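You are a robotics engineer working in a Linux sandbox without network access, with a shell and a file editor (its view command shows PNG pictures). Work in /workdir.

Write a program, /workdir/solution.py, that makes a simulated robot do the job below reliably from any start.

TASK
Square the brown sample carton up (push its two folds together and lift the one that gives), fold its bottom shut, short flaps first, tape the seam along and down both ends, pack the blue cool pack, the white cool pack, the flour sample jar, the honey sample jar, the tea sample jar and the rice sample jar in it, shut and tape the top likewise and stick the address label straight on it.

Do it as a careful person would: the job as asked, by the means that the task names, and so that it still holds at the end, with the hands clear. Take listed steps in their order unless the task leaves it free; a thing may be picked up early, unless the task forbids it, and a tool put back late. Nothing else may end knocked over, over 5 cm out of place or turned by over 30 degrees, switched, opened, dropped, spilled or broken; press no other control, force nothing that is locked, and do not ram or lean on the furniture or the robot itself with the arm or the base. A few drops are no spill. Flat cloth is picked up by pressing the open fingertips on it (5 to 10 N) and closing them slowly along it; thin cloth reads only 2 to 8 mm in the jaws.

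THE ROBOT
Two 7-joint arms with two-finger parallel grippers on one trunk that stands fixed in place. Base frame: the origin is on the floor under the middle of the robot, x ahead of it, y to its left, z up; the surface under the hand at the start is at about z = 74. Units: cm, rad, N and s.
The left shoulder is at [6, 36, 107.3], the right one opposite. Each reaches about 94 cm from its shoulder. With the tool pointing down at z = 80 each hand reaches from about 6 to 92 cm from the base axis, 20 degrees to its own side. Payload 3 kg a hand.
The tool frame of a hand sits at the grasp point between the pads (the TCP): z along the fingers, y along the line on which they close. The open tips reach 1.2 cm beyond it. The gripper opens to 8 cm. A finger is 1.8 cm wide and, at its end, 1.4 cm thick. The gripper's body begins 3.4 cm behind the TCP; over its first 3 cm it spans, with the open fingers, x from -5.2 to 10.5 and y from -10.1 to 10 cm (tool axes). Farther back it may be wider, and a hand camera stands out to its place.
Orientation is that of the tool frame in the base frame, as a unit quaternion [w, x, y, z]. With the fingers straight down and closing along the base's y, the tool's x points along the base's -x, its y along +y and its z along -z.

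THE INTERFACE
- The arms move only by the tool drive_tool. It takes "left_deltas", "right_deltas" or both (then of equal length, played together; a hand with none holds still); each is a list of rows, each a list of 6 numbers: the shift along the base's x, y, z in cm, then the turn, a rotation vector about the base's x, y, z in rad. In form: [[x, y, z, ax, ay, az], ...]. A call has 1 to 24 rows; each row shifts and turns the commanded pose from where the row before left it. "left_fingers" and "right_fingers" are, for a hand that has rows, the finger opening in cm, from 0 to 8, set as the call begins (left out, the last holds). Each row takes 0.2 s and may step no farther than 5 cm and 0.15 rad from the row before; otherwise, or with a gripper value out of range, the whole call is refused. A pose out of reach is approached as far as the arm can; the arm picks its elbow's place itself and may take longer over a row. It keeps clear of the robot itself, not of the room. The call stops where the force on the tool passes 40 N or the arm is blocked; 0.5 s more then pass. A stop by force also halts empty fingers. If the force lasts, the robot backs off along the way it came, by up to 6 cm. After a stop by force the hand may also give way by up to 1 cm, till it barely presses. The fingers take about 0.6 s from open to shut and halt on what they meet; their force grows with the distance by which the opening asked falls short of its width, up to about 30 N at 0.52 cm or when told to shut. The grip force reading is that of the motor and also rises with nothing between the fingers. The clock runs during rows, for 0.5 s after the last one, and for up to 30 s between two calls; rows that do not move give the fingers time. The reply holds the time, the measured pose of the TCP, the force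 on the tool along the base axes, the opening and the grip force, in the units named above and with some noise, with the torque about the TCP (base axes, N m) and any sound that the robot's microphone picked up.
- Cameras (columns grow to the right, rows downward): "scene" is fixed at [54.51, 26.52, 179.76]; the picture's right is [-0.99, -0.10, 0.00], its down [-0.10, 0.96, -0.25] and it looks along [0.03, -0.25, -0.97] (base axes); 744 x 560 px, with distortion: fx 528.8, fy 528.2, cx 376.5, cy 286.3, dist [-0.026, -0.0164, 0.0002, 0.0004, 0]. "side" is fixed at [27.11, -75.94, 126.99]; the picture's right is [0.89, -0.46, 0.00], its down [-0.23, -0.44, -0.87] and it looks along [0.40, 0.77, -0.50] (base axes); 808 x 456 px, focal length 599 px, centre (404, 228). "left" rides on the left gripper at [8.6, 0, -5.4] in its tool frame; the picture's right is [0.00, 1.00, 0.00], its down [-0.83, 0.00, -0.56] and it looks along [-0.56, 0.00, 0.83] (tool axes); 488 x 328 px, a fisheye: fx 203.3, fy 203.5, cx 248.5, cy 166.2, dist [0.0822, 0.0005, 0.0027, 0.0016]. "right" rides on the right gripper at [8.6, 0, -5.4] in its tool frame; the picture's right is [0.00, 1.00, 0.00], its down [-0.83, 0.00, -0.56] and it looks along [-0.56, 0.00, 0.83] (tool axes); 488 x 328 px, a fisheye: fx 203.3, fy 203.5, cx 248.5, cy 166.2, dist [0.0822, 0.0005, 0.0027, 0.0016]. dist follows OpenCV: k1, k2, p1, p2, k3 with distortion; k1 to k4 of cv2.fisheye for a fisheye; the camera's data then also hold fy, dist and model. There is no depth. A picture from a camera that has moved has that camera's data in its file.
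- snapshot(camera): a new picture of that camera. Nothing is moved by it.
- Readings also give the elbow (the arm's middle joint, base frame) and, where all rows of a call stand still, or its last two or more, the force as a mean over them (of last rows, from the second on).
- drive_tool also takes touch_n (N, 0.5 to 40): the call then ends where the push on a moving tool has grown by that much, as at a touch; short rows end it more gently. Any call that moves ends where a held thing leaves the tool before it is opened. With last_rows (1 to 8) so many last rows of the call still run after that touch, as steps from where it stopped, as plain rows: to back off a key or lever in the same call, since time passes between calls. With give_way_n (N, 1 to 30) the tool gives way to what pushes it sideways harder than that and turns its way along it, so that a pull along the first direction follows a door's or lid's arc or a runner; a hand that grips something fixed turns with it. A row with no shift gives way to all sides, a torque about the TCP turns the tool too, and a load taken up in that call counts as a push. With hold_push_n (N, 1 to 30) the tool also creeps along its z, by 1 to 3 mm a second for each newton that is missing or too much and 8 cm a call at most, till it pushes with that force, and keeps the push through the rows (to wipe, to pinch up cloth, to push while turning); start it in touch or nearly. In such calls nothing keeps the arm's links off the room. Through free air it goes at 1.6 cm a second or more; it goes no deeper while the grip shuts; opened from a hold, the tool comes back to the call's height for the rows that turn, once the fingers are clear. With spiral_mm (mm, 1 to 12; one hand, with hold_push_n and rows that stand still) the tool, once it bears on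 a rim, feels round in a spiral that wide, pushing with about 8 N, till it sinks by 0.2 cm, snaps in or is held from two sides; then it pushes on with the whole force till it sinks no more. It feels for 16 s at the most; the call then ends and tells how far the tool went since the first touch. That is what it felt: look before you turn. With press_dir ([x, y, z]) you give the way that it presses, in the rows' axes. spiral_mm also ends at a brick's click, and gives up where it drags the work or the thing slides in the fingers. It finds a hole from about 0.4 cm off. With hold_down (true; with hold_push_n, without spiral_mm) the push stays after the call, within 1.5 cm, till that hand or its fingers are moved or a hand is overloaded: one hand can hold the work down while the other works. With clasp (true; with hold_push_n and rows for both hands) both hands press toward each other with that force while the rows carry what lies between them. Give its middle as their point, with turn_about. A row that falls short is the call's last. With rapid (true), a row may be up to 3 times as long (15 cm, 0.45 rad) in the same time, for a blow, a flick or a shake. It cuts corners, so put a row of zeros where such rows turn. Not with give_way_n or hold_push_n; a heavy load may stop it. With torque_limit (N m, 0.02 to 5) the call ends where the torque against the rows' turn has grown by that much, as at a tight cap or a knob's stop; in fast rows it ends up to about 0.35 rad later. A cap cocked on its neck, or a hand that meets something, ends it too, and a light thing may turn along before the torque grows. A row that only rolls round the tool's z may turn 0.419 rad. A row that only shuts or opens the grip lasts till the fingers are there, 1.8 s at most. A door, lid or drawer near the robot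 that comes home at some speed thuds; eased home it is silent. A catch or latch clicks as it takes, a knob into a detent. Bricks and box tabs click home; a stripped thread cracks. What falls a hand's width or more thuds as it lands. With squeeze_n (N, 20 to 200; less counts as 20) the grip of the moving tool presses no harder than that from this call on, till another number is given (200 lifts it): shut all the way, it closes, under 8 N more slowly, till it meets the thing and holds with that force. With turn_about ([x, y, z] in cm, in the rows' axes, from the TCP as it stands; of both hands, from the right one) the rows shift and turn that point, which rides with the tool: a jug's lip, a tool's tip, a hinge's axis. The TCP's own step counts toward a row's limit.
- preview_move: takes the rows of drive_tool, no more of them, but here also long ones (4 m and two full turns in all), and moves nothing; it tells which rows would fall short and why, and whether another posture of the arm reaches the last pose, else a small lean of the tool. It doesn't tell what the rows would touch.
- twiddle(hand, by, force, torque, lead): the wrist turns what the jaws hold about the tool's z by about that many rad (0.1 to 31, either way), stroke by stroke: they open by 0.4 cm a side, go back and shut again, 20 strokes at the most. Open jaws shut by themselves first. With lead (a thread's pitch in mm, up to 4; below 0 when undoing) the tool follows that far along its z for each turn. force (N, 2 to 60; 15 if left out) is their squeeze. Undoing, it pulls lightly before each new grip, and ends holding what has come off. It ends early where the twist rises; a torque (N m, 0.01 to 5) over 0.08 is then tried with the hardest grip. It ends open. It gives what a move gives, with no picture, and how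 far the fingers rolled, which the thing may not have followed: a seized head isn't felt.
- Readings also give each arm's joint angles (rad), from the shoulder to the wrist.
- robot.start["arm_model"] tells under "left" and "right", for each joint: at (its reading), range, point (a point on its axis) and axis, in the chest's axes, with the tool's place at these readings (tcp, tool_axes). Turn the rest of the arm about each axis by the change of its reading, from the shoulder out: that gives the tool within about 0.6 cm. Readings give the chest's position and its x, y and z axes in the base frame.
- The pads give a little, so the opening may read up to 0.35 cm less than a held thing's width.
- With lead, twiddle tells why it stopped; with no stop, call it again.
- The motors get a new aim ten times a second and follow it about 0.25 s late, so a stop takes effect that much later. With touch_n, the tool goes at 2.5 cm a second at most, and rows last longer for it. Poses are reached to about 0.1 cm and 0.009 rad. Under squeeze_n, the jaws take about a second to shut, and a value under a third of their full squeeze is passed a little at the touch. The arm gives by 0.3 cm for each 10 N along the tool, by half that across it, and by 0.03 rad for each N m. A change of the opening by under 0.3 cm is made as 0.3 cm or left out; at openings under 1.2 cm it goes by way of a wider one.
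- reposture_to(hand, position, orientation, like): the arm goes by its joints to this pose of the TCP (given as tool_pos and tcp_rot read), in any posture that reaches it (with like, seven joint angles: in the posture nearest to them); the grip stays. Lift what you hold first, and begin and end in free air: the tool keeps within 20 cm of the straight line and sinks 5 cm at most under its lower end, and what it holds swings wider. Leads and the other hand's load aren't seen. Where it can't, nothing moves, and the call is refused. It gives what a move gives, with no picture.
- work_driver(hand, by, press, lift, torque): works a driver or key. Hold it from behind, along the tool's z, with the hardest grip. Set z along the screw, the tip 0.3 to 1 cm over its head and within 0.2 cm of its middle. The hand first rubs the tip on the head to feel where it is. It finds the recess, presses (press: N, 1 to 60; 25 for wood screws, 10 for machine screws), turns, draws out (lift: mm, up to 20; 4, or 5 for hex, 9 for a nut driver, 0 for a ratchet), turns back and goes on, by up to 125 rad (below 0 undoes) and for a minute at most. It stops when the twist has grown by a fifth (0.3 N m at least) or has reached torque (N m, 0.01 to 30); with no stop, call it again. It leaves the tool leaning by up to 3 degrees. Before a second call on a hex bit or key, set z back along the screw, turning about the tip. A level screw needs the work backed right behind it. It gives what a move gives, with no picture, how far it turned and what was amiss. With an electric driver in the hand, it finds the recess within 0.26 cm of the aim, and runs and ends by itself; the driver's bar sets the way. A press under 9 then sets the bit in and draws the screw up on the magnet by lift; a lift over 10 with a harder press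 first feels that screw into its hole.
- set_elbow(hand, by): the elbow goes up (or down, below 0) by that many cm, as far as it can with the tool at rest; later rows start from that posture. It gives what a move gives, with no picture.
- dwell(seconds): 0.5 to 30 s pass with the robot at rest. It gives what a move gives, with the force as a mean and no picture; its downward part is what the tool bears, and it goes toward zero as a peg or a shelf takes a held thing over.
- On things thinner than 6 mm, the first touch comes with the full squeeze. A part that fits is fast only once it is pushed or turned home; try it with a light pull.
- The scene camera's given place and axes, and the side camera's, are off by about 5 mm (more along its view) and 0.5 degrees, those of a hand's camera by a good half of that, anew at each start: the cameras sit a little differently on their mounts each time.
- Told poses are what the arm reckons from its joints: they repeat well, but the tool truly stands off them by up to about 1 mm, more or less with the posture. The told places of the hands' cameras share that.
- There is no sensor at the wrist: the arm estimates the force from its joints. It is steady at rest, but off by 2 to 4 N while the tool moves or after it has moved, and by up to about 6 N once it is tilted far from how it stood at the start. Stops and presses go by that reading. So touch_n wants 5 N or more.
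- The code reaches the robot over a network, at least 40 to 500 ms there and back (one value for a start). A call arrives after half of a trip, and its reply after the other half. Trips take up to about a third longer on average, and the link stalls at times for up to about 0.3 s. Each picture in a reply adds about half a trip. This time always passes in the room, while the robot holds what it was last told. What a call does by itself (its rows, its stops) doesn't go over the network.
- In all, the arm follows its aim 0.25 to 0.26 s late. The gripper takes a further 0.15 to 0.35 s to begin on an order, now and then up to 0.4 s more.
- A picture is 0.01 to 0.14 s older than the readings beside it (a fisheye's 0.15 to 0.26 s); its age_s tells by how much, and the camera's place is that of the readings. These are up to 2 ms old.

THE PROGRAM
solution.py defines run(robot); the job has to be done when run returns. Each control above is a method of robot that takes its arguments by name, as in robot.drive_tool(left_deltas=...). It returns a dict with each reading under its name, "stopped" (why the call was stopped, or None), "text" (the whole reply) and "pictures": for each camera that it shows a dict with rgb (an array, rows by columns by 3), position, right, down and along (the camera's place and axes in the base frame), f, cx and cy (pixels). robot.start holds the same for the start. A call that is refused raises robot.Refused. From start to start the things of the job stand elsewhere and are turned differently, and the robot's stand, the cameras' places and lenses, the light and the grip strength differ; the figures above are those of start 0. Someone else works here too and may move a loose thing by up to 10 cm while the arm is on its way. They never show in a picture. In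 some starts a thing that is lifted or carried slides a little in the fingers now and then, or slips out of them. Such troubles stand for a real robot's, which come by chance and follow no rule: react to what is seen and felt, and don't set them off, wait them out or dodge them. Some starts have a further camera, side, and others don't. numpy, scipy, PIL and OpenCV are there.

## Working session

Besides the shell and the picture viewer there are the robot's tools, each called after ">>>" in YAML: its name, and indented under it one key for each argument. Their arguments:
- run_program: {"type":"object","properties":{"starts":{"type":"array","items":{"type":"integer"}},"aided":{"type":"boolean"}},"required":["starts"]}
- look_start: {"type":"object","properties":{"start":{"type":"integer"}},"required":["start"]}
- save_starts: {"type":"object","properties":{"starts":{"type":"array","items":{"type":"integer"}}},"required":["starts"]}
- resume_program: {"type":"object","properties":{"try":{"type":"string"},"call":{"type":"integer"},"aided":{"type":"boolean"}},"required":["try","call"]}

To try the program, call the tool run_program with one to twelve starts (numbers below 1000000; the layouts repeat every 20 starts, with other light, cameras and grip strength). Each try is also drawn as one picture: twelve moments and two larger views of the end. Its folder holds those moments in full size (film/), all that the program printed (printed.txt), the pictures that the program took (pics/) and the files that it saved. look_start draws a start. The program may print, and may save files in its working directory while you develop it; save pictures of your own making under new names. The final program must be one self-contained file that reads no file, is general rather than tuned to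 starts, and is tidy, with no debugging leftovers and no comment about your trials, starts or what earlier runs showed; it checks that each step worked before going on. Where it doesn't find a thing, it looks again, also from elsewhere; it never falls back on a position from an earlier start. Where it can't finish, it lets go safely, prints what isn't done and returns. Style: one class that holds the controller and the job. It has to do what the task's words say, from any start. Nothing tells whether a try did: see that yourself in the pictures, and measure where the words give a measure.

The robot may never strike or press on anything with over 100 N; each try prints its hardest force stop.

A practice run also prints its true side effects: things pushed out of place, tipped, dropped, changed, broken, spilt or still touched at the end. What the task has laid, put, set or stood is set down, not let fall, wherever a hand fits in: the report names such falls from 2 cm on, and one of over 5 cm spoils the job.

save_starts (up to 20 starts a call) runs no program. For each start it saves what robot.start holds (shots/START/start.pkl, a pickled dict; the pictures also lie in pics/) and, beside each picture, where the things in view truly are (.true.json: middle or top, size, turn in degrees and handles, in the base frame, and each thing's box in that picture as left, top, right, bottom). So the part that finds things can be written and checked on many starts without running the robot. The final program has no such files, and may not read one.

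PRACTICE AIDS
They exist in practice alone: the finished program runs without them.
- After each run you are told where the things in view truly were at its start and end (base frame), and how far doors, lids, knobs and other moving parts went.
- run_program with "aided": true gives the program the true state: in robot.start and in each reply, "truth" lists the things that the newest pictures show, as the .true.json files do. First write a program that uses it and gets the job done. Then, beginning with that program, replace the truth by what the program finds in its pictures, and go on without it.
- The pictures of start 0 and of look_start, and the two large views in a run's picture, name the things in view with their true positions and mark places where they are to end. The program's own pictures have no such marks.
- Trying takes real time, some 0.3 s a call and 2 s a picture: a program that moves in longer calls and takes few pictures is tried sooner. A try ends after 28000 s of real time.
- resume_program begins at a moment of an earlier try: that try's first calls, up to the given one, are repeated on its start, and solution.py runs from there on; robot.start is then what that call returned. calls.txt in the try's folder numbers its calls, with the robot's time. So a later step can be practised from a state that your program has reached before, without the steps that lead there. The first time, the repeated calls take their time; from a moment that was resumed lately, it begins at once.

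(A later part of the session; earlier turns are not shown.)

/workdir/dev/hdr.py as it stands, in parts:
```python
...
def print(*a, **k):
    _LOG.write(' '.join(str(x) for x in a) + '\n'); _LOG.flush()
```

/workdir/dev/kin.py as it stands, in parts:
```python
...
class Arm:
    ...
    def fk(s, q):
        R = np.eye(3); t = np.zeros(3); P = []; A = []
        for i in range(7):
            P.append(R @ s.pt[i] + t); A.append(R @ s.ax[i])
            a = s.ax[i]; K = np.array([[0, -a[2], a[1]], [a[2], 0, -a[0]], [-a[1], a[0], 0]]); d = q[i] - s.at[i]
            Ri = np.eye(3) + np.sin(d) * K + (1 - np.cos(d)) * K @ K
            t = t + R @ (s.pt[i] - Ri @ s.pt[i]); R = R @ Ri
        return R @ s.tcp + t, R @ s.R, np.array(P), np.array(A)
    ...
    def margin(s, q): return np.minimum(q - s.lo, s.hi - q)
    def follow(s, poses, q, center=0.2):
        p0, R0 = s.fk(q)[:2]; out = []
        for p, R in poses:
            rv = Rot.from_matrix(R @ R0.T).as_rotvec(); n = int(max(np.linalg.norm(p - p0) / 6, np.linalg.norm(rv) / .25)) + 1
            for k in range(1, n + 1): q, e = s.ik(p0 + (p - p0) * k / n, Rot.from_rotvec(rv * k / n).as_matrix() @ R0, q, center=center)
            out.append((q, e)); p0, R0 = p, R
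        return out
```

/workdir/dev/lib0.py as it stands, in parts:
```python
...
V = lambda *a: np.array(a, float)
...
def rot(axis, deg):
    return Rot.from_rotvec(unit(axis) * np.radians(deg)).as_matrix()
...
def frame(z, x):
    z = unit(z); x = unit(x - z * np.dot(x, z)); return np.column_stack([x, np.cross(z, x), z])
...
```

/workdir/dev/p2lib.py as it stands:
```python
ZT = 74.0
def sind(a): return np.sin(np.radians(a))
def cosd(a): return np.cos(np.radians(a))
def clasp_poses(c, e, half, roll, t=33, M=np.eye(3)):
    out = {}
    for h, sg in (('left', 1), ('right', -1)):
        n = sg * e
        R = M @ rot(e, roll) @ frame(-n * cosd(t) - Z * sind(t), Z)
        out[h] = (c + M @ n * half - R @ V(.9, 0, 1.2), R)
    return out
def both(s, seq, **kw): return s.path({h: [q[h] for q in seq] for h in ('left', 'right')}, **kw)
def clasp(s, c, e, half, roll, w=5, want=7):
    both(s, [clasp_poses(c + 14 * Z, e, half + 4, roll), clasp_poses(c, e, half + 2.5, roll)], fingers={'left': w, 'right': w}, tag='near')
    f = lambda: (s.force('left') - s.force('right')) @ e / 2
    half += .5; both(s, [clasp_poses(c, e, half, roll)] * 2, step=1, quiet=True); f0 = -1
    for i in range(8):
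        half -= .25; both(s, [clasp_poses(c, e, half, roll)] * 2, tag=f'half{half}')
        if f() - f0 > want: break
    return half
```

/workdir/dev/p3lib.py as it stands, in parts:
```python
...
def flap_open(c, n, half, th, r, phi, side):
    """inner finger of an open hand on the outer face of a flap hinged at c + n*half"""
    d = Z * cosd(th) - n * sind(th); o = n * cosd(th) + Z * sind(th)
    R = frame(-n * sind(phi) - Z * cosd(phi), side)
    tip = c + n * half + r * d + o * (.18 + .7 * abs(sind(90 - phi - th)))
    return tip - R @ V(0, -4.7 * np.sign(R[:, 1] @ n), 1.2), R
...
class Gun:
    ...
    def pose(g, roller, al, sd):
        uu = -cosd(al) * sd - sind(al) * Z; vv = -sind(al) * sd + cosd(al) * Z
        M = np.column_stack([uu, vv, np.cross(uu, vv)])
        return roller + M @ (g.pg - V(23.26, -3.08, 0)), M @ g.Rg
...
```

```bash
cd /workdir/dev
cat > t.py <<'E'
import pickle,numpy as np,sys
exec(open('lib0.py').read()); exec(open('p2lib.py').read()); exec(open('p3lib.py').read())
from kin import Arm
st=pickle.load(open('/workdir/shots/9/start.pkl','rb')); A={h:Arm(st['arm_model'][h]) for h in ('left','right')}
Q0={'left':np.array([-.4,0.3,-0.3,1.9,0.1,1.2,-.5]),'right':np.array([0.1,0.3,0.1,1.9,0,1.2,0.3])}
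def run(h,P,q0=None):
    out=9;qs=[]
    for (qq,er) in A[h].follow(P,Q0[h] if q0 is None else q0):
        m=A[h].margin(qq); out=min(out,m.min() if er<2e-3 else -er,qq[3]-.45 if er<2e-3 else 9); qs.append(qq)
    return out,qs
def pts(h,q):
    t,R,P,_=A[h].fk(q); W=t-20.7*R[:,2]
    L=[P[1],P[3],P[5],W,t-11*R[:,2]]
    return np.vstack([np.linspace(a,b,8) for a,b in zip(L,L[1:])])
def dist(ql,qr): return np.linalg.norm(pts('left',ql)[:,None]-pts('right',qr)[None],axis=2).min()
lean=lambda d,t,x: frame(-Z*cosd(t)-d*sind(t),x)
def score(cx,cy,hd,beta):
    g=Gun(V(0,0,0),0,beta)
    sd=rot(Z,hd)@X; a=-sd; m=rot(Z,-90)@sd; o={}
    def add(k,v): o[k]=min(o.get(k,99),v)
    for zt in (92.9,84.6):
        c=V(cx,cy,zt); far=c-13.6*sd; near=c+13.6*sd
        seq=[(far-3*sd-6*Z,82),(far+1.2*Z,82),(c+5*a+1.2*Z,82),(c+1.2*Z,60),(near+1.2*Z,40),(near-6*Z,40),(near-6*Z,55)]
        v,qr=run('right',[g.pose(p,al,sd) for p,al in seq]); add('gun',v)
        v,ql=run('left',[(c+14*m+7*sd+7*Z,lean(m,35,sd)),(c+9*sd+Z,lean(sd,22,sd)),(c+9*sd+Z,lean(sd,12,sd)),(c+7*m+Z,lean(m,13,m)),(c+7*m+6*a+Z,lean(m,13,m))]); add('hold',v)
        add('d1',min(dist(ql[2],q) for q in qr[:3])); add('d2',min(dist(ql[3],q) for q in qr[2:]))
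        for h,n in (('left',a),('right',-a)):
            add('sh'+h[0],run(h,[flap_open(c,n,14,0,4.5,15,m),flap_open(c,n,12.2,150,4.2,8,m)])[0])
        v,qq=run('right',[flap_open(c+3*a,-m,11,0,5,30,sd),flap_open(c+8*a,-m,8.7,90,5,35,sd)]); add('far',v); add('d3',dist(ql[1],qq[1]))
        v,qq=run('right',[(c-2*m+Z,lean(-m,14,m))]); add('mid',v); add('d4',dist(ql[0],qq[0]))
    for h,n in (('left',m),('right',-m)):
        P=[clasp_poses(V(cx,cy,z),m,11,r,10)[h] for z,r in ((90,0),(90,-45),(90,45),(92,-90),(83,0))]
        add('cl'+h[0],run(h,P)[0])
    for k,sg in (('A+',1),('A-',-1)):
        add(k,run('left',[(V(cx,cy,100),lean(m,0,rot(Z,sg*t)@m)) for t in (0,90,180)]+[(V(cx,cy,78),lean(m,0,-m))])[0])
    return ' '.join(f'{k}{v:5.2f}' if k[0]!='d' else f'{k} {v:2.0f}' for k,v in o.items())
for cx in (48,53,58):
    for cy in (-7,-14,-21):
        for hd in (205,215,225): print(cx,cy,hd,score(cx,cy,hd,20),flush=True)
E
time python3 t.py; grep -n "th30\|th60\|th90\|th45\|th120" ../runs/025*/log.txt | cut -c1-200
```

```text
48 -7 205 gun-0.22 hold 0.31 d1 19 d2 19 shl 0.93 shr 0.04 far 0.89 d3 18 mid 0.67 d4 25 cll 0.38 clr 0.82 A+-0.00 A- 0.64
48 -7 215 gun 0.15 hold 0.33 d1 16 d2 15 shl 1.07 shr 0.03 far 1.05 d3 15 mid 0.71 d4 24 cll 0.16 clr 0.82 A+-0.17 A- 0.70
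48 -7 225 gun 0.28 hold 0.37 d1 13 d2 23 shl 1.10 shr 0.05 far 1.04 d3 13 mid 0.74 d4 24 cll 0.04 clr 0.75 A+-0.34 A- 0.77
48 -14 205 gun 0.06 hold 0.48 d1 18 d2  9 shl 0.68 shr-0.26 far 0.88 d3 16 mid 0.58 d4 24 cll 0.21 clr 0.87 A+-0.15 A- 0.60
48 -14 215 gun 0.17 hold 0.50 d1 15 d2 23 shl 0.96 shr-0.22 far 1.03 d3 14 mid 0.61 d4 24 cll 0.04 clr 0.86 A+-0.32 A- 0.65
48 -14 225 gun 0.37 hold 0.44 d1 13 d2 23 shl 1.04 shr-0.08 far 1.10 d3 12 mid 0.65 d4 23 cll-0.05 clr 0.75 A+-0.50 A- 0.71
48 -21 205 gun 0.19 hold 0.33 d1 16 d2 12 shl 0.15 shr-1.51 far 0.91 d3 15 mid 0.51 d4 24 cll 0.08 clr 0.92 A+-0.32 A- 0.55
48 -21 215 gun 0.28 hold 0.43 d1 15 d2 23 shl 0.70 shr-0.37 far 1.04 d3 13 mid 0.55 d4 23 cll-0.08 clr 0.83 A+-0.49 A- 0.59
48 -21 225 gun 0.49 hold 0.36 d1 13 d2 23 shl 0.92 shr-0.11 far 1.13 d3 12 mid 0.58 d4 22 cll-0.11 clr 0.73 A+-0.67 A- 0.63
53 -7 205 gun 0.03 hold 0.42 d1 18 d2 22 shl 0.58 shr 0.16 far 1.05 d3 17 mid 0.75 d4 25 cll 0.44 clr 0.76 A+ 0.01 A- 0.58
53 -7 215 gun 0.21 hold-0.90 d1  8 d2 15 shl 0.87 shr 0.15 far 0.98 d3  9 mid 0.87 d4 24 cll 0.17 clr 0.74 A+-0.17 A- 0.64
53 -7 225 gun 0.43 hold 0.47 d1 10 d2 23 shl 1.03 shr 0.18 far 0.91 d3 11 mid 0.91 d4 24 cll 0.02 clr 0.59 A+-0.34 A- 0.69
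53 -14 205 gun 0.15 hold 0.54 d1 16 d2 23 shl-0.02 shr 0.05 far 1.07 d3 15 mid 0.74 d4 24 cll 0.27 clr 0.81 A+-0.16 A- 0.54
53 -14 215 gun 0.29 hold 0.52 d1 13 d2 23 shl 0.64 shr 0.07 far 1.03 d3 13 mid 0.78 d4 24 cll 0.05 clr 0.73 A+-0.33 A- 0.59
53 -14 225 gun 0.51 hold 0.43 d1  9 d2 23 shl 0.93 shr 0.13 far 0.97 d3 10 mid 0.81 d4 23 cll-0.08 clr 0.59 A+-0.50 A- 0.64
53 -21 205 gun 0.19 hold 0.50 d1 15 d2 23 shl-0.25 shr-0.06 far 1.10 d3 14 mid 0.68 d4 24 cll 0.14 clr 0.82 A+-0.34 A- 0.48
53 -21 215 gun 0.40 hold 0.42 d1 12 d2 23 shl 0.07 shr 0.03 far 1.06 d3 11 mid 0.71 d4 23 cll-0.04 clr 0.70 A+-0.51 A- 0.53
53 -21 225 gun 0.63 hold 0.38 d1  9 d2 23 shl 0.71 shr 0.12 far 1.01 d3 10 mid 0.75 d4 22 cll-0.14 clr 0.56 A+-0.69 A- 0.57
58 -7 205 gun 0.16 hold 0.51 d1 15 d2 23 shl-1.06 shr 0.26 far 0.93 d3 16 mid 0.80 d4 25 cll 0.51 clr 0.68 A+-0.01 A- 0.52
58 -7 215 gun 0.24 hold 0.50 d1 11 d2 23 shl 0.46 shr 0.18 far 0.84 d3 13 mid 0.91 d4 24 cll 0.20 clr 0.59 A+-0.18 A- 0.57
58 -7 225 gun-2.33 hold 0.53 d1  7 d2 16 shl 0.81 shr 0.23 far 0.75 d3  9 mid 1.03 d4 23 cll 0.03 clr-0.03 A+-0.36 A- 0.62
58 -14 205 gun 0.21 hold 0.62 d1 14 d2 23 shl-0.25 shr 0.19 far 0.97 d3 14 mid 0.88 d4 24 cll 0.34 clr 0.72 A+-0.18 A- 0.48
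58 -14 215 gun 0.43 hold 0.48 d1  9 d2 23 shl-1.03 shr 0.21 far 0.89 d3 11 mid 0.95 d4 24 cll 0.07 clr 0.58 A+-0.35 A- 0.53
58 -14 225 gun-2.54 hold 0.40 d1  4 d2 12 shl 0.60 shr 0.19 far 0.82 d3  8 mid 0.99 d4 23 cll-0.09 clr-0.09 A+-0.53 A- 0.57
58 -21 205 gun 0.31 hold 0.58 d1 12 d2 23 shl-0.27 shr 0.13 far 0.99 d3 12 mid 0.85 d4 24 cll 0.21 clr 0.69 A+-0.40 A- 0.40
58 -21 215 gun 0.52 hold 0.46 d1  8 d2 23 shl-0.15 shr 0.18 far 0.92 d3 10 mid 0.89 d4 23 cll-0.04 clr 0.50 A+-0.57 A- 0.44
58 -21 225 gun 0.28 hold 0.26 d1  3 d2 23 shl-0.99 shr 0.18 far 0.86 d3  7 mid 0.93 d4 21 cll-0.15 clr-0.08 A+-0.75 A- 0.48
2:[2] 89s th45 L[57.24,-3.42,93.69] F[0,8,4] w7.92 R[57.16,-32.12,93.89] F[0,-8,-1] w7.89 C[47.6,-17.7,87.7]y-91t90 kb=0 lb=42 lw=91 rb=41
3:[3] 91s th90 L[57.24,-4.74,92.57] F[1,4,8] w7.99 R[57.24,-30.7,92.74] F[0,-5,4] w7.95 C[47.6,-17.7,87.6]y-91t90 kb=0 lb=87 lw=91 rb=85
4:[4] 93s th120 L[57.19,-4.69,91.04] F[-1,-1,10] w7.99 R[57.21,-30.85,91.05] F[0,-2,5] w7.99 C[47.6,-17.7,87.6]y-91t90 lb=117 lw=91 rb=116
21:[21] 147s th30 L[52.85,-5.94,98.82] F[-6,18,13] w0.00 R[54.26,-25.76,95.72] F[5,-18,-2] w7.79 C[55.2,-22.6,87.6]y8t90 fb=22 kb=23 lb=83 lw=90 rb=83
22:[22] 148s th60 L[52.78,-5.99,98.17] F[-1,11,3] w0.00 R[54.52,-25.82,95.43] F[2,-13,0] w7.89 C[55.4,-22.6,87.7]y8t88 fb=25 kb=25 lb=84 lw=90 rb=84
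24:[24] 151s th90 L[53.74,-10.11,95.71] F[2,5,10] w0.00 R[57.8,-21.65,91.06] F[-4,-8,6] w7.99 C[57.2,-23.5,87.6]y10t90 fb=90 kb=74 lb=90 rb=90
real	0m42.917s
user	0m42.539s
sys	0m0.091s
```

```bash
cd /workdir/dev; python3 - <<'E'
s=open('t.py').read()
i=s.index('def score')
s=s[:i]+'''
def score(cx,cy,hd,beta):
    g=Gun(V(0,0,0),0,beta)
    sd=rot(Z,hd)@X; a=-sd; m=rot(Z,-90)@sd; o={}
    def add(k,v): o[k]=min(o.get(k,99),v)
    for zt in (92.9,84.6):
        c=V(cx,cy,zt); far=c-13.6*sd; near=c+13.6*sd
        seq=[(far-2*sd-5*Z,82),(far+1.2*Z,82),(c+5*a+1.2*Z,82),(c+1.2*Z,60),(near+1.2*Z,42),(near-5*Z,42),(near-5*Z,55)]
        v,qr=run('right',[g.pose(p,al,sd) for p,al in seq]); add('gun',v)
        v,ql=run('left',[(c+14*m+7*sd+7*Z,lean(m,35,sd)),(c+9*sd+Z,lean(sd,8,sd)),(c+7*m+Z,lean(m,13,m))]); add('hold',v)
        add('d1',min(dist(ql[1],q) for q in qr[:3])); add('d2',min(dist(ql[2],q) for q in qr[2:]))
        for k,sg in (('sh',1),('sw',-1)):
            qq={}
            for h,n in (('left',sg*a),('right',-sg*a)):
                v,qq[h]=run(h,[flap_open(c,n,13.5,0,4.5,8,m),flap_open(c,n,12.2,90,4.2,10,m),flap_open(c,n,12.2,150,4.2,8,m)]); add(k+h[0],v)
            if sg<0: add('dsw',min(dist(x,y) for x,y in zip(qq['left'],qq['right'])))
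    return ' '.join(f'{k}{v:5.2f}' if k[0]!='d' else f'{k} {v:2.0f}' for k,v in o.items())
k=int(sys.argv[1])
for cx in (49,53,57):
    for cy in (-10,-18):
        for hd in (180,190,200,210): print(cx,cy,hd,k,score(cx,cy,hd,k),flush=True)
'''
open('t.py','w').write(s)
E
(python3 t.py 0 > /tmp/a0 & python3 t.py 20 > /tmp/a20; wait); cat /tmp/a0; cut -c1-52 /tmp/a20
```

```text
49 -10 180 0 gun-0.85 hold 0.47 d1 20 d2 23 shl 0.04 shr 0.23 swl 0.70 swr 0.57 dsw  3
49 -10 190 0 gun-0.36 hold 0.42 d1 20 d2 23 shl 0.53 shr 0.15 swl 0.82 swr 0.61 dsw  4
49 -10 200 0 gun 0.10 hold 0.40 d1 20 d2 18 shl 0.78 shr 0.10 swl 0.96 swr 0.66 dsw  4
49 -10 210 0 gun 0.23 hold 0.41 d1 17 d2 23 shl 0.97 shr 0.08 swl 1.09 swr 0.73 dsw  5
49 -18 180 0 gun-1.39 hold 0.61 d1 20 d2 23 shl-0.17 shr 0.05 swl 0.96 swr 0.65 dsw  5
49 -18 190 0 gun 0.04 hold 0.57 d1 20 d2 22 shl-0.73 shr-0.04 swl 1.03 swr 0.70 dsw  6
49 -18 200 0 gun 0.14 hold 0.53 d1 18 d2 19 shl 0.32 shr-0.10 swl 0.98 swr 0.78 dsw  6
49 -18 210 0 gun 0.33 hold 0.53 d1 15 d2 23 shl 0.71 shr-0.08 swl 0.92 swr 0.78 dsw  8
53 -10 180 0 gun-0.34 hold 0.57 d1 20 d2 23 shl-0.11 shr 0.31 swl 0.74 swr 0.54 dsw  4
53 -10 190 0 gun-0.07 hold 0.50 d1 20 d2 23 shl-1.17 shr 0.23 swl 0.87 swr 0.57 dsw  2
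53 -10 200 0 gun 0.16 hold 0.47 d1 19 d2 23 shl 0.46 shr 0.18 swl 1.02 swr 0.61 dsw  2
53 -10 210 0 gun 0.34 hold 0.48 d1 16 d2 23 shl 0.76 shr 0.17 swl 1.06 swr 0.65 dsw  3
53 -18 180 0 gun-0.34 hold 0.71 d1 20 d2 23 shl-0.26 shr 0.15 swl 1.01 swr 0.61 dsw  4
53 -18 190 0 gun 0.10 hold 0.64 d1 20 d2 23 shl-0.18 shr 0.10 swl 1.01 swr 0.65 dsw  5
53 -18 200 0 gun 0.23 hold 0.59 d1 17 d2 23 shl-0.17 shr 0.08 swl 0.95 swr 0.72 dsw  6
53 -18 210 0 gun 0.43 hold 0.34 d1 13 d2 23 shl 0.33 shr 0.09 swl 0.88 swr 0.78 dsw  7
57 -10 180 0 gun-0.02 hold 0.68 d1 20 d2 23 shl-0.22 shr 0.40 swl 0.81 swr 0.43 dsw  3
57 -10 190 0 gun 0.10 hold 0.60 d1 20 d2 23 shl-0.15 shr 0.32 swl 0.94 swr 0.29 dsw  4
57 -10 200 0 gun 0.27 hold 0.55 d1 18 d2 23 shl-1.13 shr 0.26 swl 1.08 swr 0.19 dsw  2
57 -10 210 0 gun 0.46 hold 0.53 d1 14 d2 23 shl 0.41 shr 0.18 swl 1.02 swr 0.17 dsw  3
57 -18 180 0 gun-0.07 hold 0.81 d1 20 d2 23 shl-0.36 shr 0.25 swl 1.03 swr 0.56 dsw  2
57 -18 190 0 gun 0.15 hold 0.73 d1 19 d2 23 shl-0.29 shr 0.19 swl 0.97 swr 0.60 dsw  3
57 -18 200 0 gun 0.34 hold 0.65 d1 16 d2 23 shl-0.20 shr 0.18 swl 0.91 swr 0.61 dsw  3
57 -18 210 0 gun 0.55 hold 0.50 d1 12 d2 23 shl-0.24 shr 0.20 swl 0.83 swr 0.65 dsw  4
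49 -10 180 20 gun-0.27 hold 0.47 d1 20 d2 23 shl 0.0
49 -10 190 20 gun-1.48 hold 0.42 d1 20 d2 23 shl 0.5
49 -10 200 20 gun-0.32 hold 0.40 d1 20 d2 23 shl 0.7
49 -10 210 20 gun 0.12 hold 0.41 d1 17 d2 13 shl 0.9
49 -18 180 20 gun-1.17 hold 0.61 d1 20 d2 23 shl-0.1
49 -18 190 20 gun-0.80 hold 0.57 d1 20 d2 23 shl-0.7
49 -18 200 20 gun 0.06 hold 0.53 d1 18 d2  9 shl 0.3
49 -18 210 20 gun 0.17 hold 0.53 d1 16 d2 23 shl 0.7
53 -10 180 20 gun 0.01 hold 0.57 d1 20 d2 23 shl-0.1
53 -10 190 20 gun-1.42 hold 0.50 d1 20 d2 23 shl-1.1
53 -10 200 20 gun-0.08 hold 0.47 d1 19 d2 23 shl 0.4
53 -10 210 20 gun 0.15 hold 0.48 d1 16 d2 23 shl 0.7
53 -18 180 20 gun-1.31 hold 0.71 d1 20 d2 23 shl-0.2
53 -18 190 20 gun-0.30 hold 0.64 d1 19 d2 23 shl-0.1
53 -18 200 20 gun 0.13 hold 0.59 d1 17 d2 22 shl-0.1
53 -18 210 20 gun 0.25 hold 0.34 d1 14 d2 23 shl 0.3
57 -10 180 20 gun 0.10 hold 0.68 d1 20 d2 23 shl-0.2
57 -10 190 20 gun-0.21 hold 0.60 d1 20 d2 23 shl-0.1
57 -10 200 20 gun 0.08 hold 0.55 d1 18 d2 23 shl-1.1
57 -10 210 20 gun 0.26 hold 0.53 d1 14 d2 23 shl 0.4
57 -18 180 20 gun-1.32 hold 0.81 d1 20 d2 23 shl-0.3
57 -18 190 20 gun-0.09 hold 0.73 d1 19 d2 23 shl-0.2
57 -18 200 20 gun 0.15 hold 0.65 d1 16 d2 23 shl-0.2
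57 -18 210 20 gun 0.35 hold 0.50 d1 12 d2 23 shl-0.2
```

```bash
cd /workdir/dev; head -50 ../runs/020*/log.txt | cut -c1-170; python3 - <<'E'
import json
for i in range(20):
    T=json.load(open(f'/workdir/shots/{i}/pics/000_scene.true.json'))['things']
    print(i,[ (t['centre'],t['size'],t['yaw']) for t in T if t['name'].endswith('carton')],[t['now'] for t in T if t['name'].endswith('wall')], [t['foot_top_z'] for t in T if t['name'].endswith('label')])
E
```

```text
[1] 63s held L[57.95,9.75,100.89] F[-2,-1,2] w3.99 R[58.01,-18.21,88.36] F[2,-2,0] w7.99 C[58.1,-21.6,74.2]y-90t0 kw=46 lw=134 rw=134
[2] 68s released R[57.98,-36.08,99.88] F[0,-1,0] w7.99 C[58.1,-21.5,74.2]y-90t0 kw=87 lw=93 rw=93
[3] 68s  L[57.95,9.73,100.88] F[-1,0,1] w3.99 R[57.98,-36.08,99.88] F[0,-1,0] w7.99 C[58.1,-21.5,74.2]y-90t0 kw=87 lw=93 rw=93
[5] 74s near L[58.18,-4.66,84.4] F[-1,-1,3] w5.02 R[58.23,-37.27,84.33] F[-1,-1,0] w5.02 C[58.1,-21.5,74.2]y-90t0 lw=93 rw=93
[7] 76s half12.6 L[58.22,-6.93,84.36] F[-1,0,3] w5.02 R[58.26,-35.05,84.29] F[-1,0,-1] w5.02 C[58.1,-21.5,74.2]y-90t0 kw=87 lw=93 rw=93
[8] 77s half12.35 L[58.22,-7.12,84.34] F[0,0,3] w5.02 R[58.25,-34.77,84.3] F[0,-2,0] w5.02 C[58.1,-21.2,74.2]y-91t0 kw=88 lw=92 rw=92
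[9] 78s half12.1 L[58.26,-7.18,84.33] F[0,4,2] w5.02 R[58.24,-34.81,84.33] F[0,-5,0] w5.02 C[58.1,-21.2,74.2]y-91t0 kw=88 lw=92 rw=92
[10] 79s half11.85 L[58.36,-7.16,84.26] F[0,7,3] w5.02 R[58.19,-34.81,84.39] F[-1,-9,0] w5.02 C[58.1,-21.2,74.2]y-91t0 kw=88 lw=92 rw=92
[12] 82s half L[58.26,-4.45,92.45] F[-1,2,2] w5.02 R[58.3,-31.28,92.39] F[0,-4,-1] w5.02 C[57.6,-20.8,75.4]y-88t6 kw=75 lw=105 rw=105
[13] 84s up L[57.58,-0.64,89.43] F[0,-1,2] w5.02 R[57.72,-27.28,89.59] F[1,-4,3] w4.95 C[55.6,-23.5,75.3]y-87t5 kw=45 lw=135 rw=135
[13] 84s  L[57.58,-0.64,89.43] F[0,-1,2] w5.02 q[0.0,0.8,0.4,1.7,1.0,1.3,1.9] R[57.72,-27.28,89.59] F[1,-4,3] w4.95 q[0.0,0.7,-0.2,1.8,1.0,1.8,1.6] C[55.6,-23.5,75.3]y-87
[15] 86s down L[57.66,-0.33,87.77] F[0,4,1] w5.05 R[57.78,-27.22,88.51] F[1,-3,16] w4.79 C[55.7,-23.7,74.7]y-87t2 kw=45 lw=135 rw=135
[16] 87s open L[57.56,2.35,87.92] F[1,-1,4] w5.02 R[57.65,-30.3,87.87] F[1,-2,-1] w5.02 C[55.6,-23.7,74.2]y-87t0 kw=55 lw=125 rw=125
[17] 90s away L[57.68,8.34,102.74] F[0,0,3] w5.02 R[57.71,-36.37,102.76] F[0,-1,-1] w5.02 C[55.7,-23.6,74.2]y-87t0 kw=86 lw=94 rw=94
[19] 90s  L[57.68,8.34,102.74] F[0,0,3] w5.02 R[57.71,-36.37,102.76] F[0,-1,-1] w5.02 C[55.7,-23.6,74.2]y-87t0 kb=0 kt=0 kw=86 lw=94 rb=0 rt=0 rw=94
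     T C {'centre': [55.7, -23.6, 74.2], 'size': [24.0, 10.1, 0.4], 'yaw': -87.0, 'tilt': 0, 'foot_top_z': [74.0, 74.3]}
     T C inside {'top': [51.3, -23.8, 82.8], 'size': [22.8, 15.8], 'yaw': -87.0}
     T C back wall now 86.0 c [55.6, -22.3, 91.5] piv [56.4, -34.3, 91.3] ax [-1.0, -0.06, 0.0]
     T C back top flap now 0.0 c [65.0, -21.8, 91.5] piv [60.7, -22.0, 91.5] ax [-0.06, 1.0, 0.0]
     T C right wall now 94.0 c [56.4, -35.1, 82.9] piv [56.4, -35.5, 74.3] ax [-1.0, -0.06, 0.0]
     T C back bottom flap now 0.0 c [46.3, -22.9, 91.5] piv [50.6, -22.6, 91.5] ax [0.06, -1.0, 0.0]
     T C right top flap now 0.0 c [65.4, -34.6, 82.8] piv [61.1, -34.8, 82.8] ax [0.0, 0.07, 1.0]
     T C right bottom flap now 0.0 c [47.4, -35.7, 82.8] piv [51.7, -35.4, 82.8] ax [0.0, -0.07, -1.0]
     T C left wall now 94.0 c [54.9, -10.8, 82.8] piv [54.9, -10.4, 91.3] ax [-1.0, -0.06, 0.0]
0 [([64.1, -9.6, 74.2], [24.0, 10.1, 0.4], -91.0)] [2.0, 178.0] [[81.4, 81.6]]
1 [([51.8, -9.5, 74.2], [24.0, 10.1, 0.4], -62.0)] [2.0, 178.0] [[81.4, 81.6]]
2 [([52.5, -5.7, 74.2], [24.0, 10.1, 0.4], -88.0)] [2.0, 178.0] [[81.4, 81.6]]
3 [([51.5, -12.4, 74.2], [24.0, 10.1, 0.4], -85.0)] [2.0, 178.0] [[81.4, 81.6]]
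4 [([60.2, -4.5, 74.2], [24.0, 10.1, 0.4], -111.0)] [2.0, 178.0] [[81.4, 81.6]]
5 [([62.2, -9.3, 74.2], [24.0, 10.1, 0.4], -99.0)] [2.0, 178.0] [[81.4, 81.6]]
6 [([43.0, -12.3, 74.2], [24.0, 10.1, 0.4], -84.0)] [178.0] [[81.4, 81.6]]
7 [([64.0, -8.5, 74.2], [24.0, 10.1, 0.4], -90.0)] [2.0] [[81.4, 81.6]]
8 [([56.0, -2.4, 74.2], [24.0, 10.1, 0.4], -74.0)] [178.0, 2.0, 2.0] [[81.4, 81.6]]
9 [([59.0, -8.5, 74.2], [24.0, 10.1, 0.4], -90.0)] [2.0, 178.0] [[81.4, 81.6]]
10 [] [178.0, 2.0, 2.0] [[81.4, 81.6]]
11 [([54.0, -6.9, 74.2], [24.0, 10.1, 0.4], -89.0)] [2.0, 178.0] [[81.4, 81.6]]
12 [([59.0, -8.5, 74.2], [24.0, 10.1, 0.4], -90.0)] [2.0, 178.0] [[81.4, 81.6]]
13 [([52.1, -3.8, 74.2], [24.0, 10.1, 0.4], -106.0)] [2.0, 178.0] [[81.4, 81.6]]
14 [([57.4, -4.8, 74.2], [24.0, 10.1, 0.4], -75.0)] [2.0, 178.0] [[81.4, 81.6]]
15 [([59.0, -7.8, 74.2], [24.0, 10.1, 0.4], -66.0)] [2.0] [[81.4, 81.6]]
16 [([50.7, -3.0, 74.2], [24.0, 10.1, 0.4], -90.0)] [178.0, 2.0, 2.0] [[81.4, 81.6]]
17 [([57.7, -13.2, 74.2], [24.0, 10.1, 0.4], -87.0)] [2.0, 178.0, 2.0] [[81.4, 81.6]]
18 [([54.0, 1.5, 74.2], [24.0, 10.1, 0.4], -90.0)] [2.0, 178.0] [[81.4, 81.6]]
19 [([49.0, -8.5, 74.2], [24.0, 10.1, 0.4], -90.0)] [178.0] [[81.4, 81.6]]
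```

```bash
cd /workdir/dev; ls ../runs; head -48 ../runs/019*/log.txt | cut -c1-150; cat ../runs/024*/log.txt | cut -c1-200 | head -20; cat p3.py
```

```text
002_start2
003_start9
004_start9
005_start9
006_start9
007_start9
008_start9
009_start9
010_start9
011_start9
012_start9
013_start9
014_start9
015_start9
016_start9
017_start9
018_start9
019_start9
020_start9
021_start9
022_start9
023_start9
024_start9
025_start9
026_start9
027_start9
028_start9
[11] 12s pinched L[59.01,4.36,75.53] F[-1,5,3] w3.99 R[59.04,-33.71,76.56] F[1,-7,0] w7.99 C[59.0,-8.6,74.2]y-90t0 kw=178 lw=2 rw=2
[12] 14s lift L[59.0,4.35,75.52] F[-1,5,2] w3.99 R[59.02,-33.56,79.59] F[1,-5,-1] w7.99 C[59.0,-8.6,75.0]y-90t4 kw=178 lw=2 rw=2
   6.8 2.0
   8.8 5.5
   9.2 12.1
[16] 18s arc0 L[58.96,4.68,76.17] F[0,7,0] w3.99 R[59.03,-31.85,85.44] F[1,-6,-1] w7.99 C[59.0,-8.3,75.7]y-90t4 kw=159 lw=21 rw=21
[17] 20s arc3 L[58.63,0.56,76.65] F[-2,3,1] w3.99 R[58.69,-32.98,89.32] F[2,-4,-1] w7.99 C[58.6,-12.6,75.5]y-90t1 kw=137 lw=43 rw=43
[18] 21s arc6 L[58.34,-3.41,76.5] F[-1,2,1] w3.99 R[58.36,-33.54,92.02] F[1,-3,-1] w7.99 C[58.4,-16.7,75.5]y-90t0 kw=121 lw=59 rw=59
[19] 22s arc9 L[57.97,-7.28,76.29] F[0,1,2] w3.99 R[57.97,-33.42,93.71] F[1,-2,0] w7.99 C[58.0,-20.7,75.5]y-90t0 kw=106 lw=74 rw=74
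[20] 23s arc12 L[57.95,-7.26,76.26] F[-1,1,2] w3.99 R[57.97,-32.11,94.03] F[1,-4,-1] w7.99 C[58.0,-20.7,75.5]y-90t0 kw=101 lw=79 rw=79
[21] 24s level L[58.01,-7.27,75.99] F[-1,2,5] w3.99 R[58.04,-31.46,93.09] F[1,-4,0] w7.99 C[58.0,-20.8,74.3]y-90t0 kw=99 lw=81 rw=81
[26] 28s pressed L[57.97,-7.25,75.87] F[-1,0,4] w3.99 R[58.07,-31.56,92.78] F[-3,-5,12] w7.99 C[58.0,-20.8,74.2]y-90t0 kw=99 lw=81 rw=81
[27] 29s  L[57.96,-6.29,75.92] F[0,-1,3] w3.99 C[58.0,-20.8,74.2]y-90t0 kw=99 lw=81 rw=81
[27] 29s  L[57.96,-6.29,75.92] F[0,-1,3] w3.99 R[58.08,-31.56,92.77] F[-2,-5,12] w7.99 C[58.0,-20.8,74.2]y-90t0 kw=99 lw=81 rw=81
[28] 31s  L[57.96,9.77,100.88] F[-1,0,2] w3.99 C[58.0,-20.8,74.2]y-90t0 kw=99 rw=81
[29] 32s 86 fr12 R[58.09,-30.28,92.93] F[-2,-3,13] w7.99 C[58.0,-20.8,74.2]y-90t0 kw=95 rw=85
[30] 33s 90 fr13 R[58.1,-29.05,93.0] F[-1,-2,13] w7.99 C[58.0,-20.8,74.2]y-90t0 kw=90 rw=90
[31] 34s 94 fr13 R[58.1,-27.81,92.98] F[-1,-2,13] w7.99 C[58.0,-20.8,74.2]y-90t0 kw=86 rw=94
[32] 35s 98 fr13 R[58.13,-26.57,92.87] F[-2,-1,16] w7.95 C[58.1,-20.8,74.2]y-90t0 kw=82 lw=98 rw=98
[33] 36s 102 fr16 R[58.12,-25.37,92.69] F[0,1,15] w7.95 C[58.1,-20.8,74.2]y-90t0 kw=78 lw=102 rw=102
[34] 37s 106 fr14 R[58.13,-24.14,92.41] F[0,1,12] w7.95 C[58.1,-20.8,74.2]y-90t0 kw=74 lw=106 rw=106
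[35] 38s 110 fr12 R[58.11,-23.0,92.04] F[0,3,13] w7.92 C[58.1,-20.8,74.2]y-90t0 kw=70 lw=110 rw=110
[36] 39s 114 fr14 R[58.12,-21.8,91.58] F[0,4,12] w7.92 C[58.1,-20.8,74.2]y-90t0 kw=65 lw=115 rw=115
[37] 40s 118 fr12 R[58.05,-20.82,90.84] F[1,1,4] w7.95 C[58.0,-21.3,74.2]y-90t0 kw=59 lw=121 rw=121
[38] 41s 121 fr4 R[58.04,-19.93,90.01] F[2,0,2] w7.99 C[58.0,-21.6,74.2]y-90t0 kw=54 lw=126 rw=126
[39] 42s 127 fr1 R[57.99,-19.04,89.23] F[1,0,2] w7.99 C[58.0,-21.6,74.2]y-90t0 kw=50 lw=130 rw=130
[40] 43s 132 fr1 R[57.99,-18.2,88.33] F[2,-2,0] w7.99 C[58.1,-21.6,74.2]y-90t0 kw=46 lw=134 rw=134
[41] 44s 137 fr-1 R[58.2,-17.61,88.13] F[1,-5,13] w7.99 C[58.2,-21.1,74.2]y-90t0 kw=45 lw=135 rw=135
[42] 45s 138 fr6 R[58.35,-17.02,88.01] F[-1,-9,28] w7.99 C[58.4,-20.5,74.2]y-89t0 kw=45 lw=135 rw=135
[43] 46s 138 fr14 R[58.51,-16.57,87.85] F[1,-2,0] w7.99 C[58.6,-19.8,74.2]y-89t0 kw=45 lw=135 rw=135
     | stopped in row 2 (right hand): the force on the tool passed its limit at 46 N (the readings are from after the stop); the commanded pose is now
[44] 46s 138 fr-1 R[58.77,-16.09,87.7] F[1,-1,1] w7.99 C[58.8,-19.2,74.2]y-88t0 kw=45 rw=135
     | stopped in row 2 (right hand): the force on the tool passed its limit at 44 N (the readings are from after the stop); the commanded pose is now
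[45] 47s 139 fr-0 R[59.01,-15.64,87.62] F[1,-1,1] w7.99 C[58.9,-18.6,74.2]y-88t0 kw=45 rw=135
     | stopped in row 3 (right hand): the force on the tool passed its limit at 45 N (the readings are from after the stop); the commanded pose is now
[46] 48s 140 fr-0 R[59.31,-15.16,87.59] F[1,-2,4] w7.99 C[59.0,-18.1,74.2]y-88t0 kw=45 rw=135
     | stopped in row 3 (right hand): the force on the tool passed its limit at 59 N (the readings are from after the stop); the commanded pose is now
[47] 49s 140 fr1 R[59.43,-14.75,87.59] F[-1,-1,6] w7.99 C[59.1,-17.6,74.2]y-88t0 kw=45 rw=135
     | stopped in row 2 (right hand): the force on the tool passed its limit at 44 N (the readings are from after the stop); the commanded pose is now
[48] 50s 140 fr3 R[59.62,-14.45,87.61] F[-1,-1,5] w7.99 C[59.2,-17.3,74.2]y-88t0 kw=45 rw=135
     | stopped in row 2 (right hand): the force on the tool passed its limit at 41 N (the readings are from after the stop); the commanded pose is now
[49] 51s 140 fr3 R[59.92,-14.03,87.58] F[0,-3,5] w7.99 C[59.4,-16.9,74.2]y-88t0 kw=45 rw=135
     | stopped in row 2 (right hand): the force on the tool passed its limit at 53 N (the readings are from after the stop); the commanded pose is now
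[50] 52s 140 fr1 R[60.09,-13.64,87.56] F[0,0,5] w7.99 C[59.4,-16.5,74.2]y-88t0 kw=45 rw=135
     | stopped in row 2 (right hand): the force on the tool passed its limit at 43 N (the readings are from after the stop); the commanded pose is now
[51] 53s 140 fr3 R[60.26,-13.34,87.55] F[-1,-1,5] w7.99 C[59.5,-16.1,74.2]y-89t0 kw=45 rw=135
     | stopped in row 2 (right hand): the force on the tool passed its limit at 42 N (the readings are from after the stop); the commanded pose is now
[52] 54s 140 fr3 R[60.49,-12.96,87.54] F[-1,-1,6] w7.99 C[59.7,-15.7,74.2]y-89t0 kw=45 rw=135
[1] 73s near L[56.77,-5.85,87.75] F[0,-2,4] w3.00 R[56.56,-35.5,87.89] F[0,0,0] w3.00 C[58.1,-21.5,74.2]y-90t0 lb=-0 lw=93 rb=0
[3] 75s clasped 12.05 L[56.79,-7.09,87.77] F[0,6,5] w3.04 R[56.53,-34.45,87.86] F[-1,-8,0] w3.00 C[58.2,-21.0,74.2]y-90t0 lb=-0 lw=91 rb=0
[4] 79s turned L[61.16,-4.02,90.27] F[0,3,4] w3.00 R[60.92,-31.38,90.48] F[0,-8,-1] w3.00 C[47.5,-17.8,88.5]y-91t89 lb=-0 lw=92 rb=0
[4] 79s  L[61.16,-4.02,90.27] F[0,3,4] w3.00 q[-0.1,0.8,0.5,1.8,1.4,1.1,1.4] R[60.92,-31.38,90.48] F[0,-8,-1] w3.00 q[-0.1,0.7,-0.2,1.9,1.3,1.8,1.3] C[47.5,-17.8,88.5]y-91t89 lb=-0 lw=92 rb=0
[5] 81s down L[61.16,-4.05,89.22] F[0,5,7] w3.00 R[60.92,-31.39,89.29] F[0,-9,0] w3.00 C[47.4,-17.7,87.7]y-91t90 lb=-0 lw=91 rb=0
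[6] 82s open L[61.09,-2.3,89.21] F[0,-2,3] w3.00 R[60.94,-33.01,89.32] F[0,-2,0] w3.00 C[47.5,-17.7,87.6]y-91t90 lb=-0 lw=91 rb=0
[7] 82s  L[61.09,-2.3,89.21] F[0,-2,3] w3.00 R[60.94,-33.01,89.32] F[0,-2,0] w3.00 C[47.5,-17.7,87.6]y-91t90 lb=-0 lw=91 rb=0
     T C {'centre': [47.5, -17.7, 87.6], 'size': [24.0, 10.1, 0.4], 'yaw': -91.0, 'tilt': 90, 'foot_top_z': [82.6, 92.7]}
     T C inside {'top': [56.1, -17.9, 92.1], 'size': [22.8, 15.8], 'yaw': -91.0}
     T C left wall now 91.1 c [56.3, -5.5, 87.6] piv [64.8, -5.6, 87.6] ax [0.0, 0.0, 1.0]
     T C right wall now 91.1 c [56.0, -29.9, 87.6] piv [47.4, -29.7, 87.6] ax [0.0, 0.0, 1.0]
     T C right bottom flap now 0.0 c [55.9, -29.9, 96.6] piv [55.9, -29.9, 92.3] ax [-1.0, 0.0, 0.0]
     T C left bottom flap now -0.0 c [56.3, -5.5, 96.6] piv [56.3, -5.5, 92.3] ax [1.0, 0.0, 0.0]
     T C left top flap now -0.0 c [56.3, -5.5, 78.7] piv [56.3, -5.5, 83.0] ax [-1.0, 0.0, 0.0]
     T C right top flap now 0.0 c [55.9, -29.9, 78.7] piv [55.9, -29.9, 83.0] ax [1.0, 0.0, 0.0]
     T C back wall now 88.9 c [64.8, -17.6, 87.6] piv [64.4, -29.6, 87.6] ax [0.0, 0.0, 1.0]
[8] 87s ready L[58.99,-1.8,96.76] F[-1,0,4] w0.00 R[58.83,-34.14,96.98] F[0,-1,-1] w0.00 C[47.5,-17.7,87.6]y-91t90 kb=0 lb=-0 lw=91 rb=0
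[9] 88s th0 L[58.93,-3.82,96.79] F[1,0,3] w0.00 R[58.79,-32.06,96.93] F[0,-1,-2] w0.00 C[47.4,-17.8,87.6]y-91t90 fb=0 kb=0 lb=0 lw=90 rb=0
[10] 89s th10 L[59.1,-4.44,96.93] F[-1,3,2] w0.00 R[58.85,-31.38,97.01] F[0,-4,-2] w0.00 C[47.6,-17.7,87.7]y-91t90 fb=0 kb=0 lb=7 lw=90 rb=7
[11] 90s th20 L[59.15,-5.15,96.81] F[-1,7,3] w0.00 R[58.9,-30.7,96.96] F[0,-7,-2] w0.00 C[47.6,-17.8,87.7]y-91t90 fb=0 kb=0 lb=14 lw=90 rb=15
def run(robot):
    s = Dev(robot); s.keys = ('lw', 'lb', 'rb', 'fb', 'kb')
    b = np.array(s.tv('carton', 'centre')); th = s.tv('right wall')
    mid = V(b[0], b[1] - 8.5 * cosd(th), ZT + 8.85)
    c = V(b[0] - 2, b[1] - 14 * cosd(th), 88.3)
    turn_over(s, c, Y, 12.35, mid, (56, -18), (8.85, 13.75))
    s.snap('side'); s.show(); s.truth(s.lastsnap, keys=('carton',))
    c = V(56 + 2.9, -18, ZT + 18.7)
    def P(th, out=0, r=3.5):
        phi = np.interp(th, [50, 90, 130], [55, 35, 18])
        return {h: flap_pose(c, sg * Y, 12 + out, th, r, phi, -X) for h, sg in (('left', 1), ('right', -1))}
    both(s, [P(0, 7), P(0, 2)], fingers={'left': 0, 'right': 0}, tag='ready')
    for th in (0, 10, 20, 30, 45, 60, 75, 90, 100, 110, 120, 128):
        both(s, [P(th)] * 2, step=1, tag=f'th{th}')
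        if th in (45, 90): s.snap('side')
    s.snap('side')
    for k in range(3): s.call('dwell', seconds=5); s.show('held')
    both(s, [P(t) for t in (110, 90, 70, 50)] + [P(50, 6)], step=1.5, tag='off')
    s.snap('side'); s.call('dwell', seconds=3); s.show()
```

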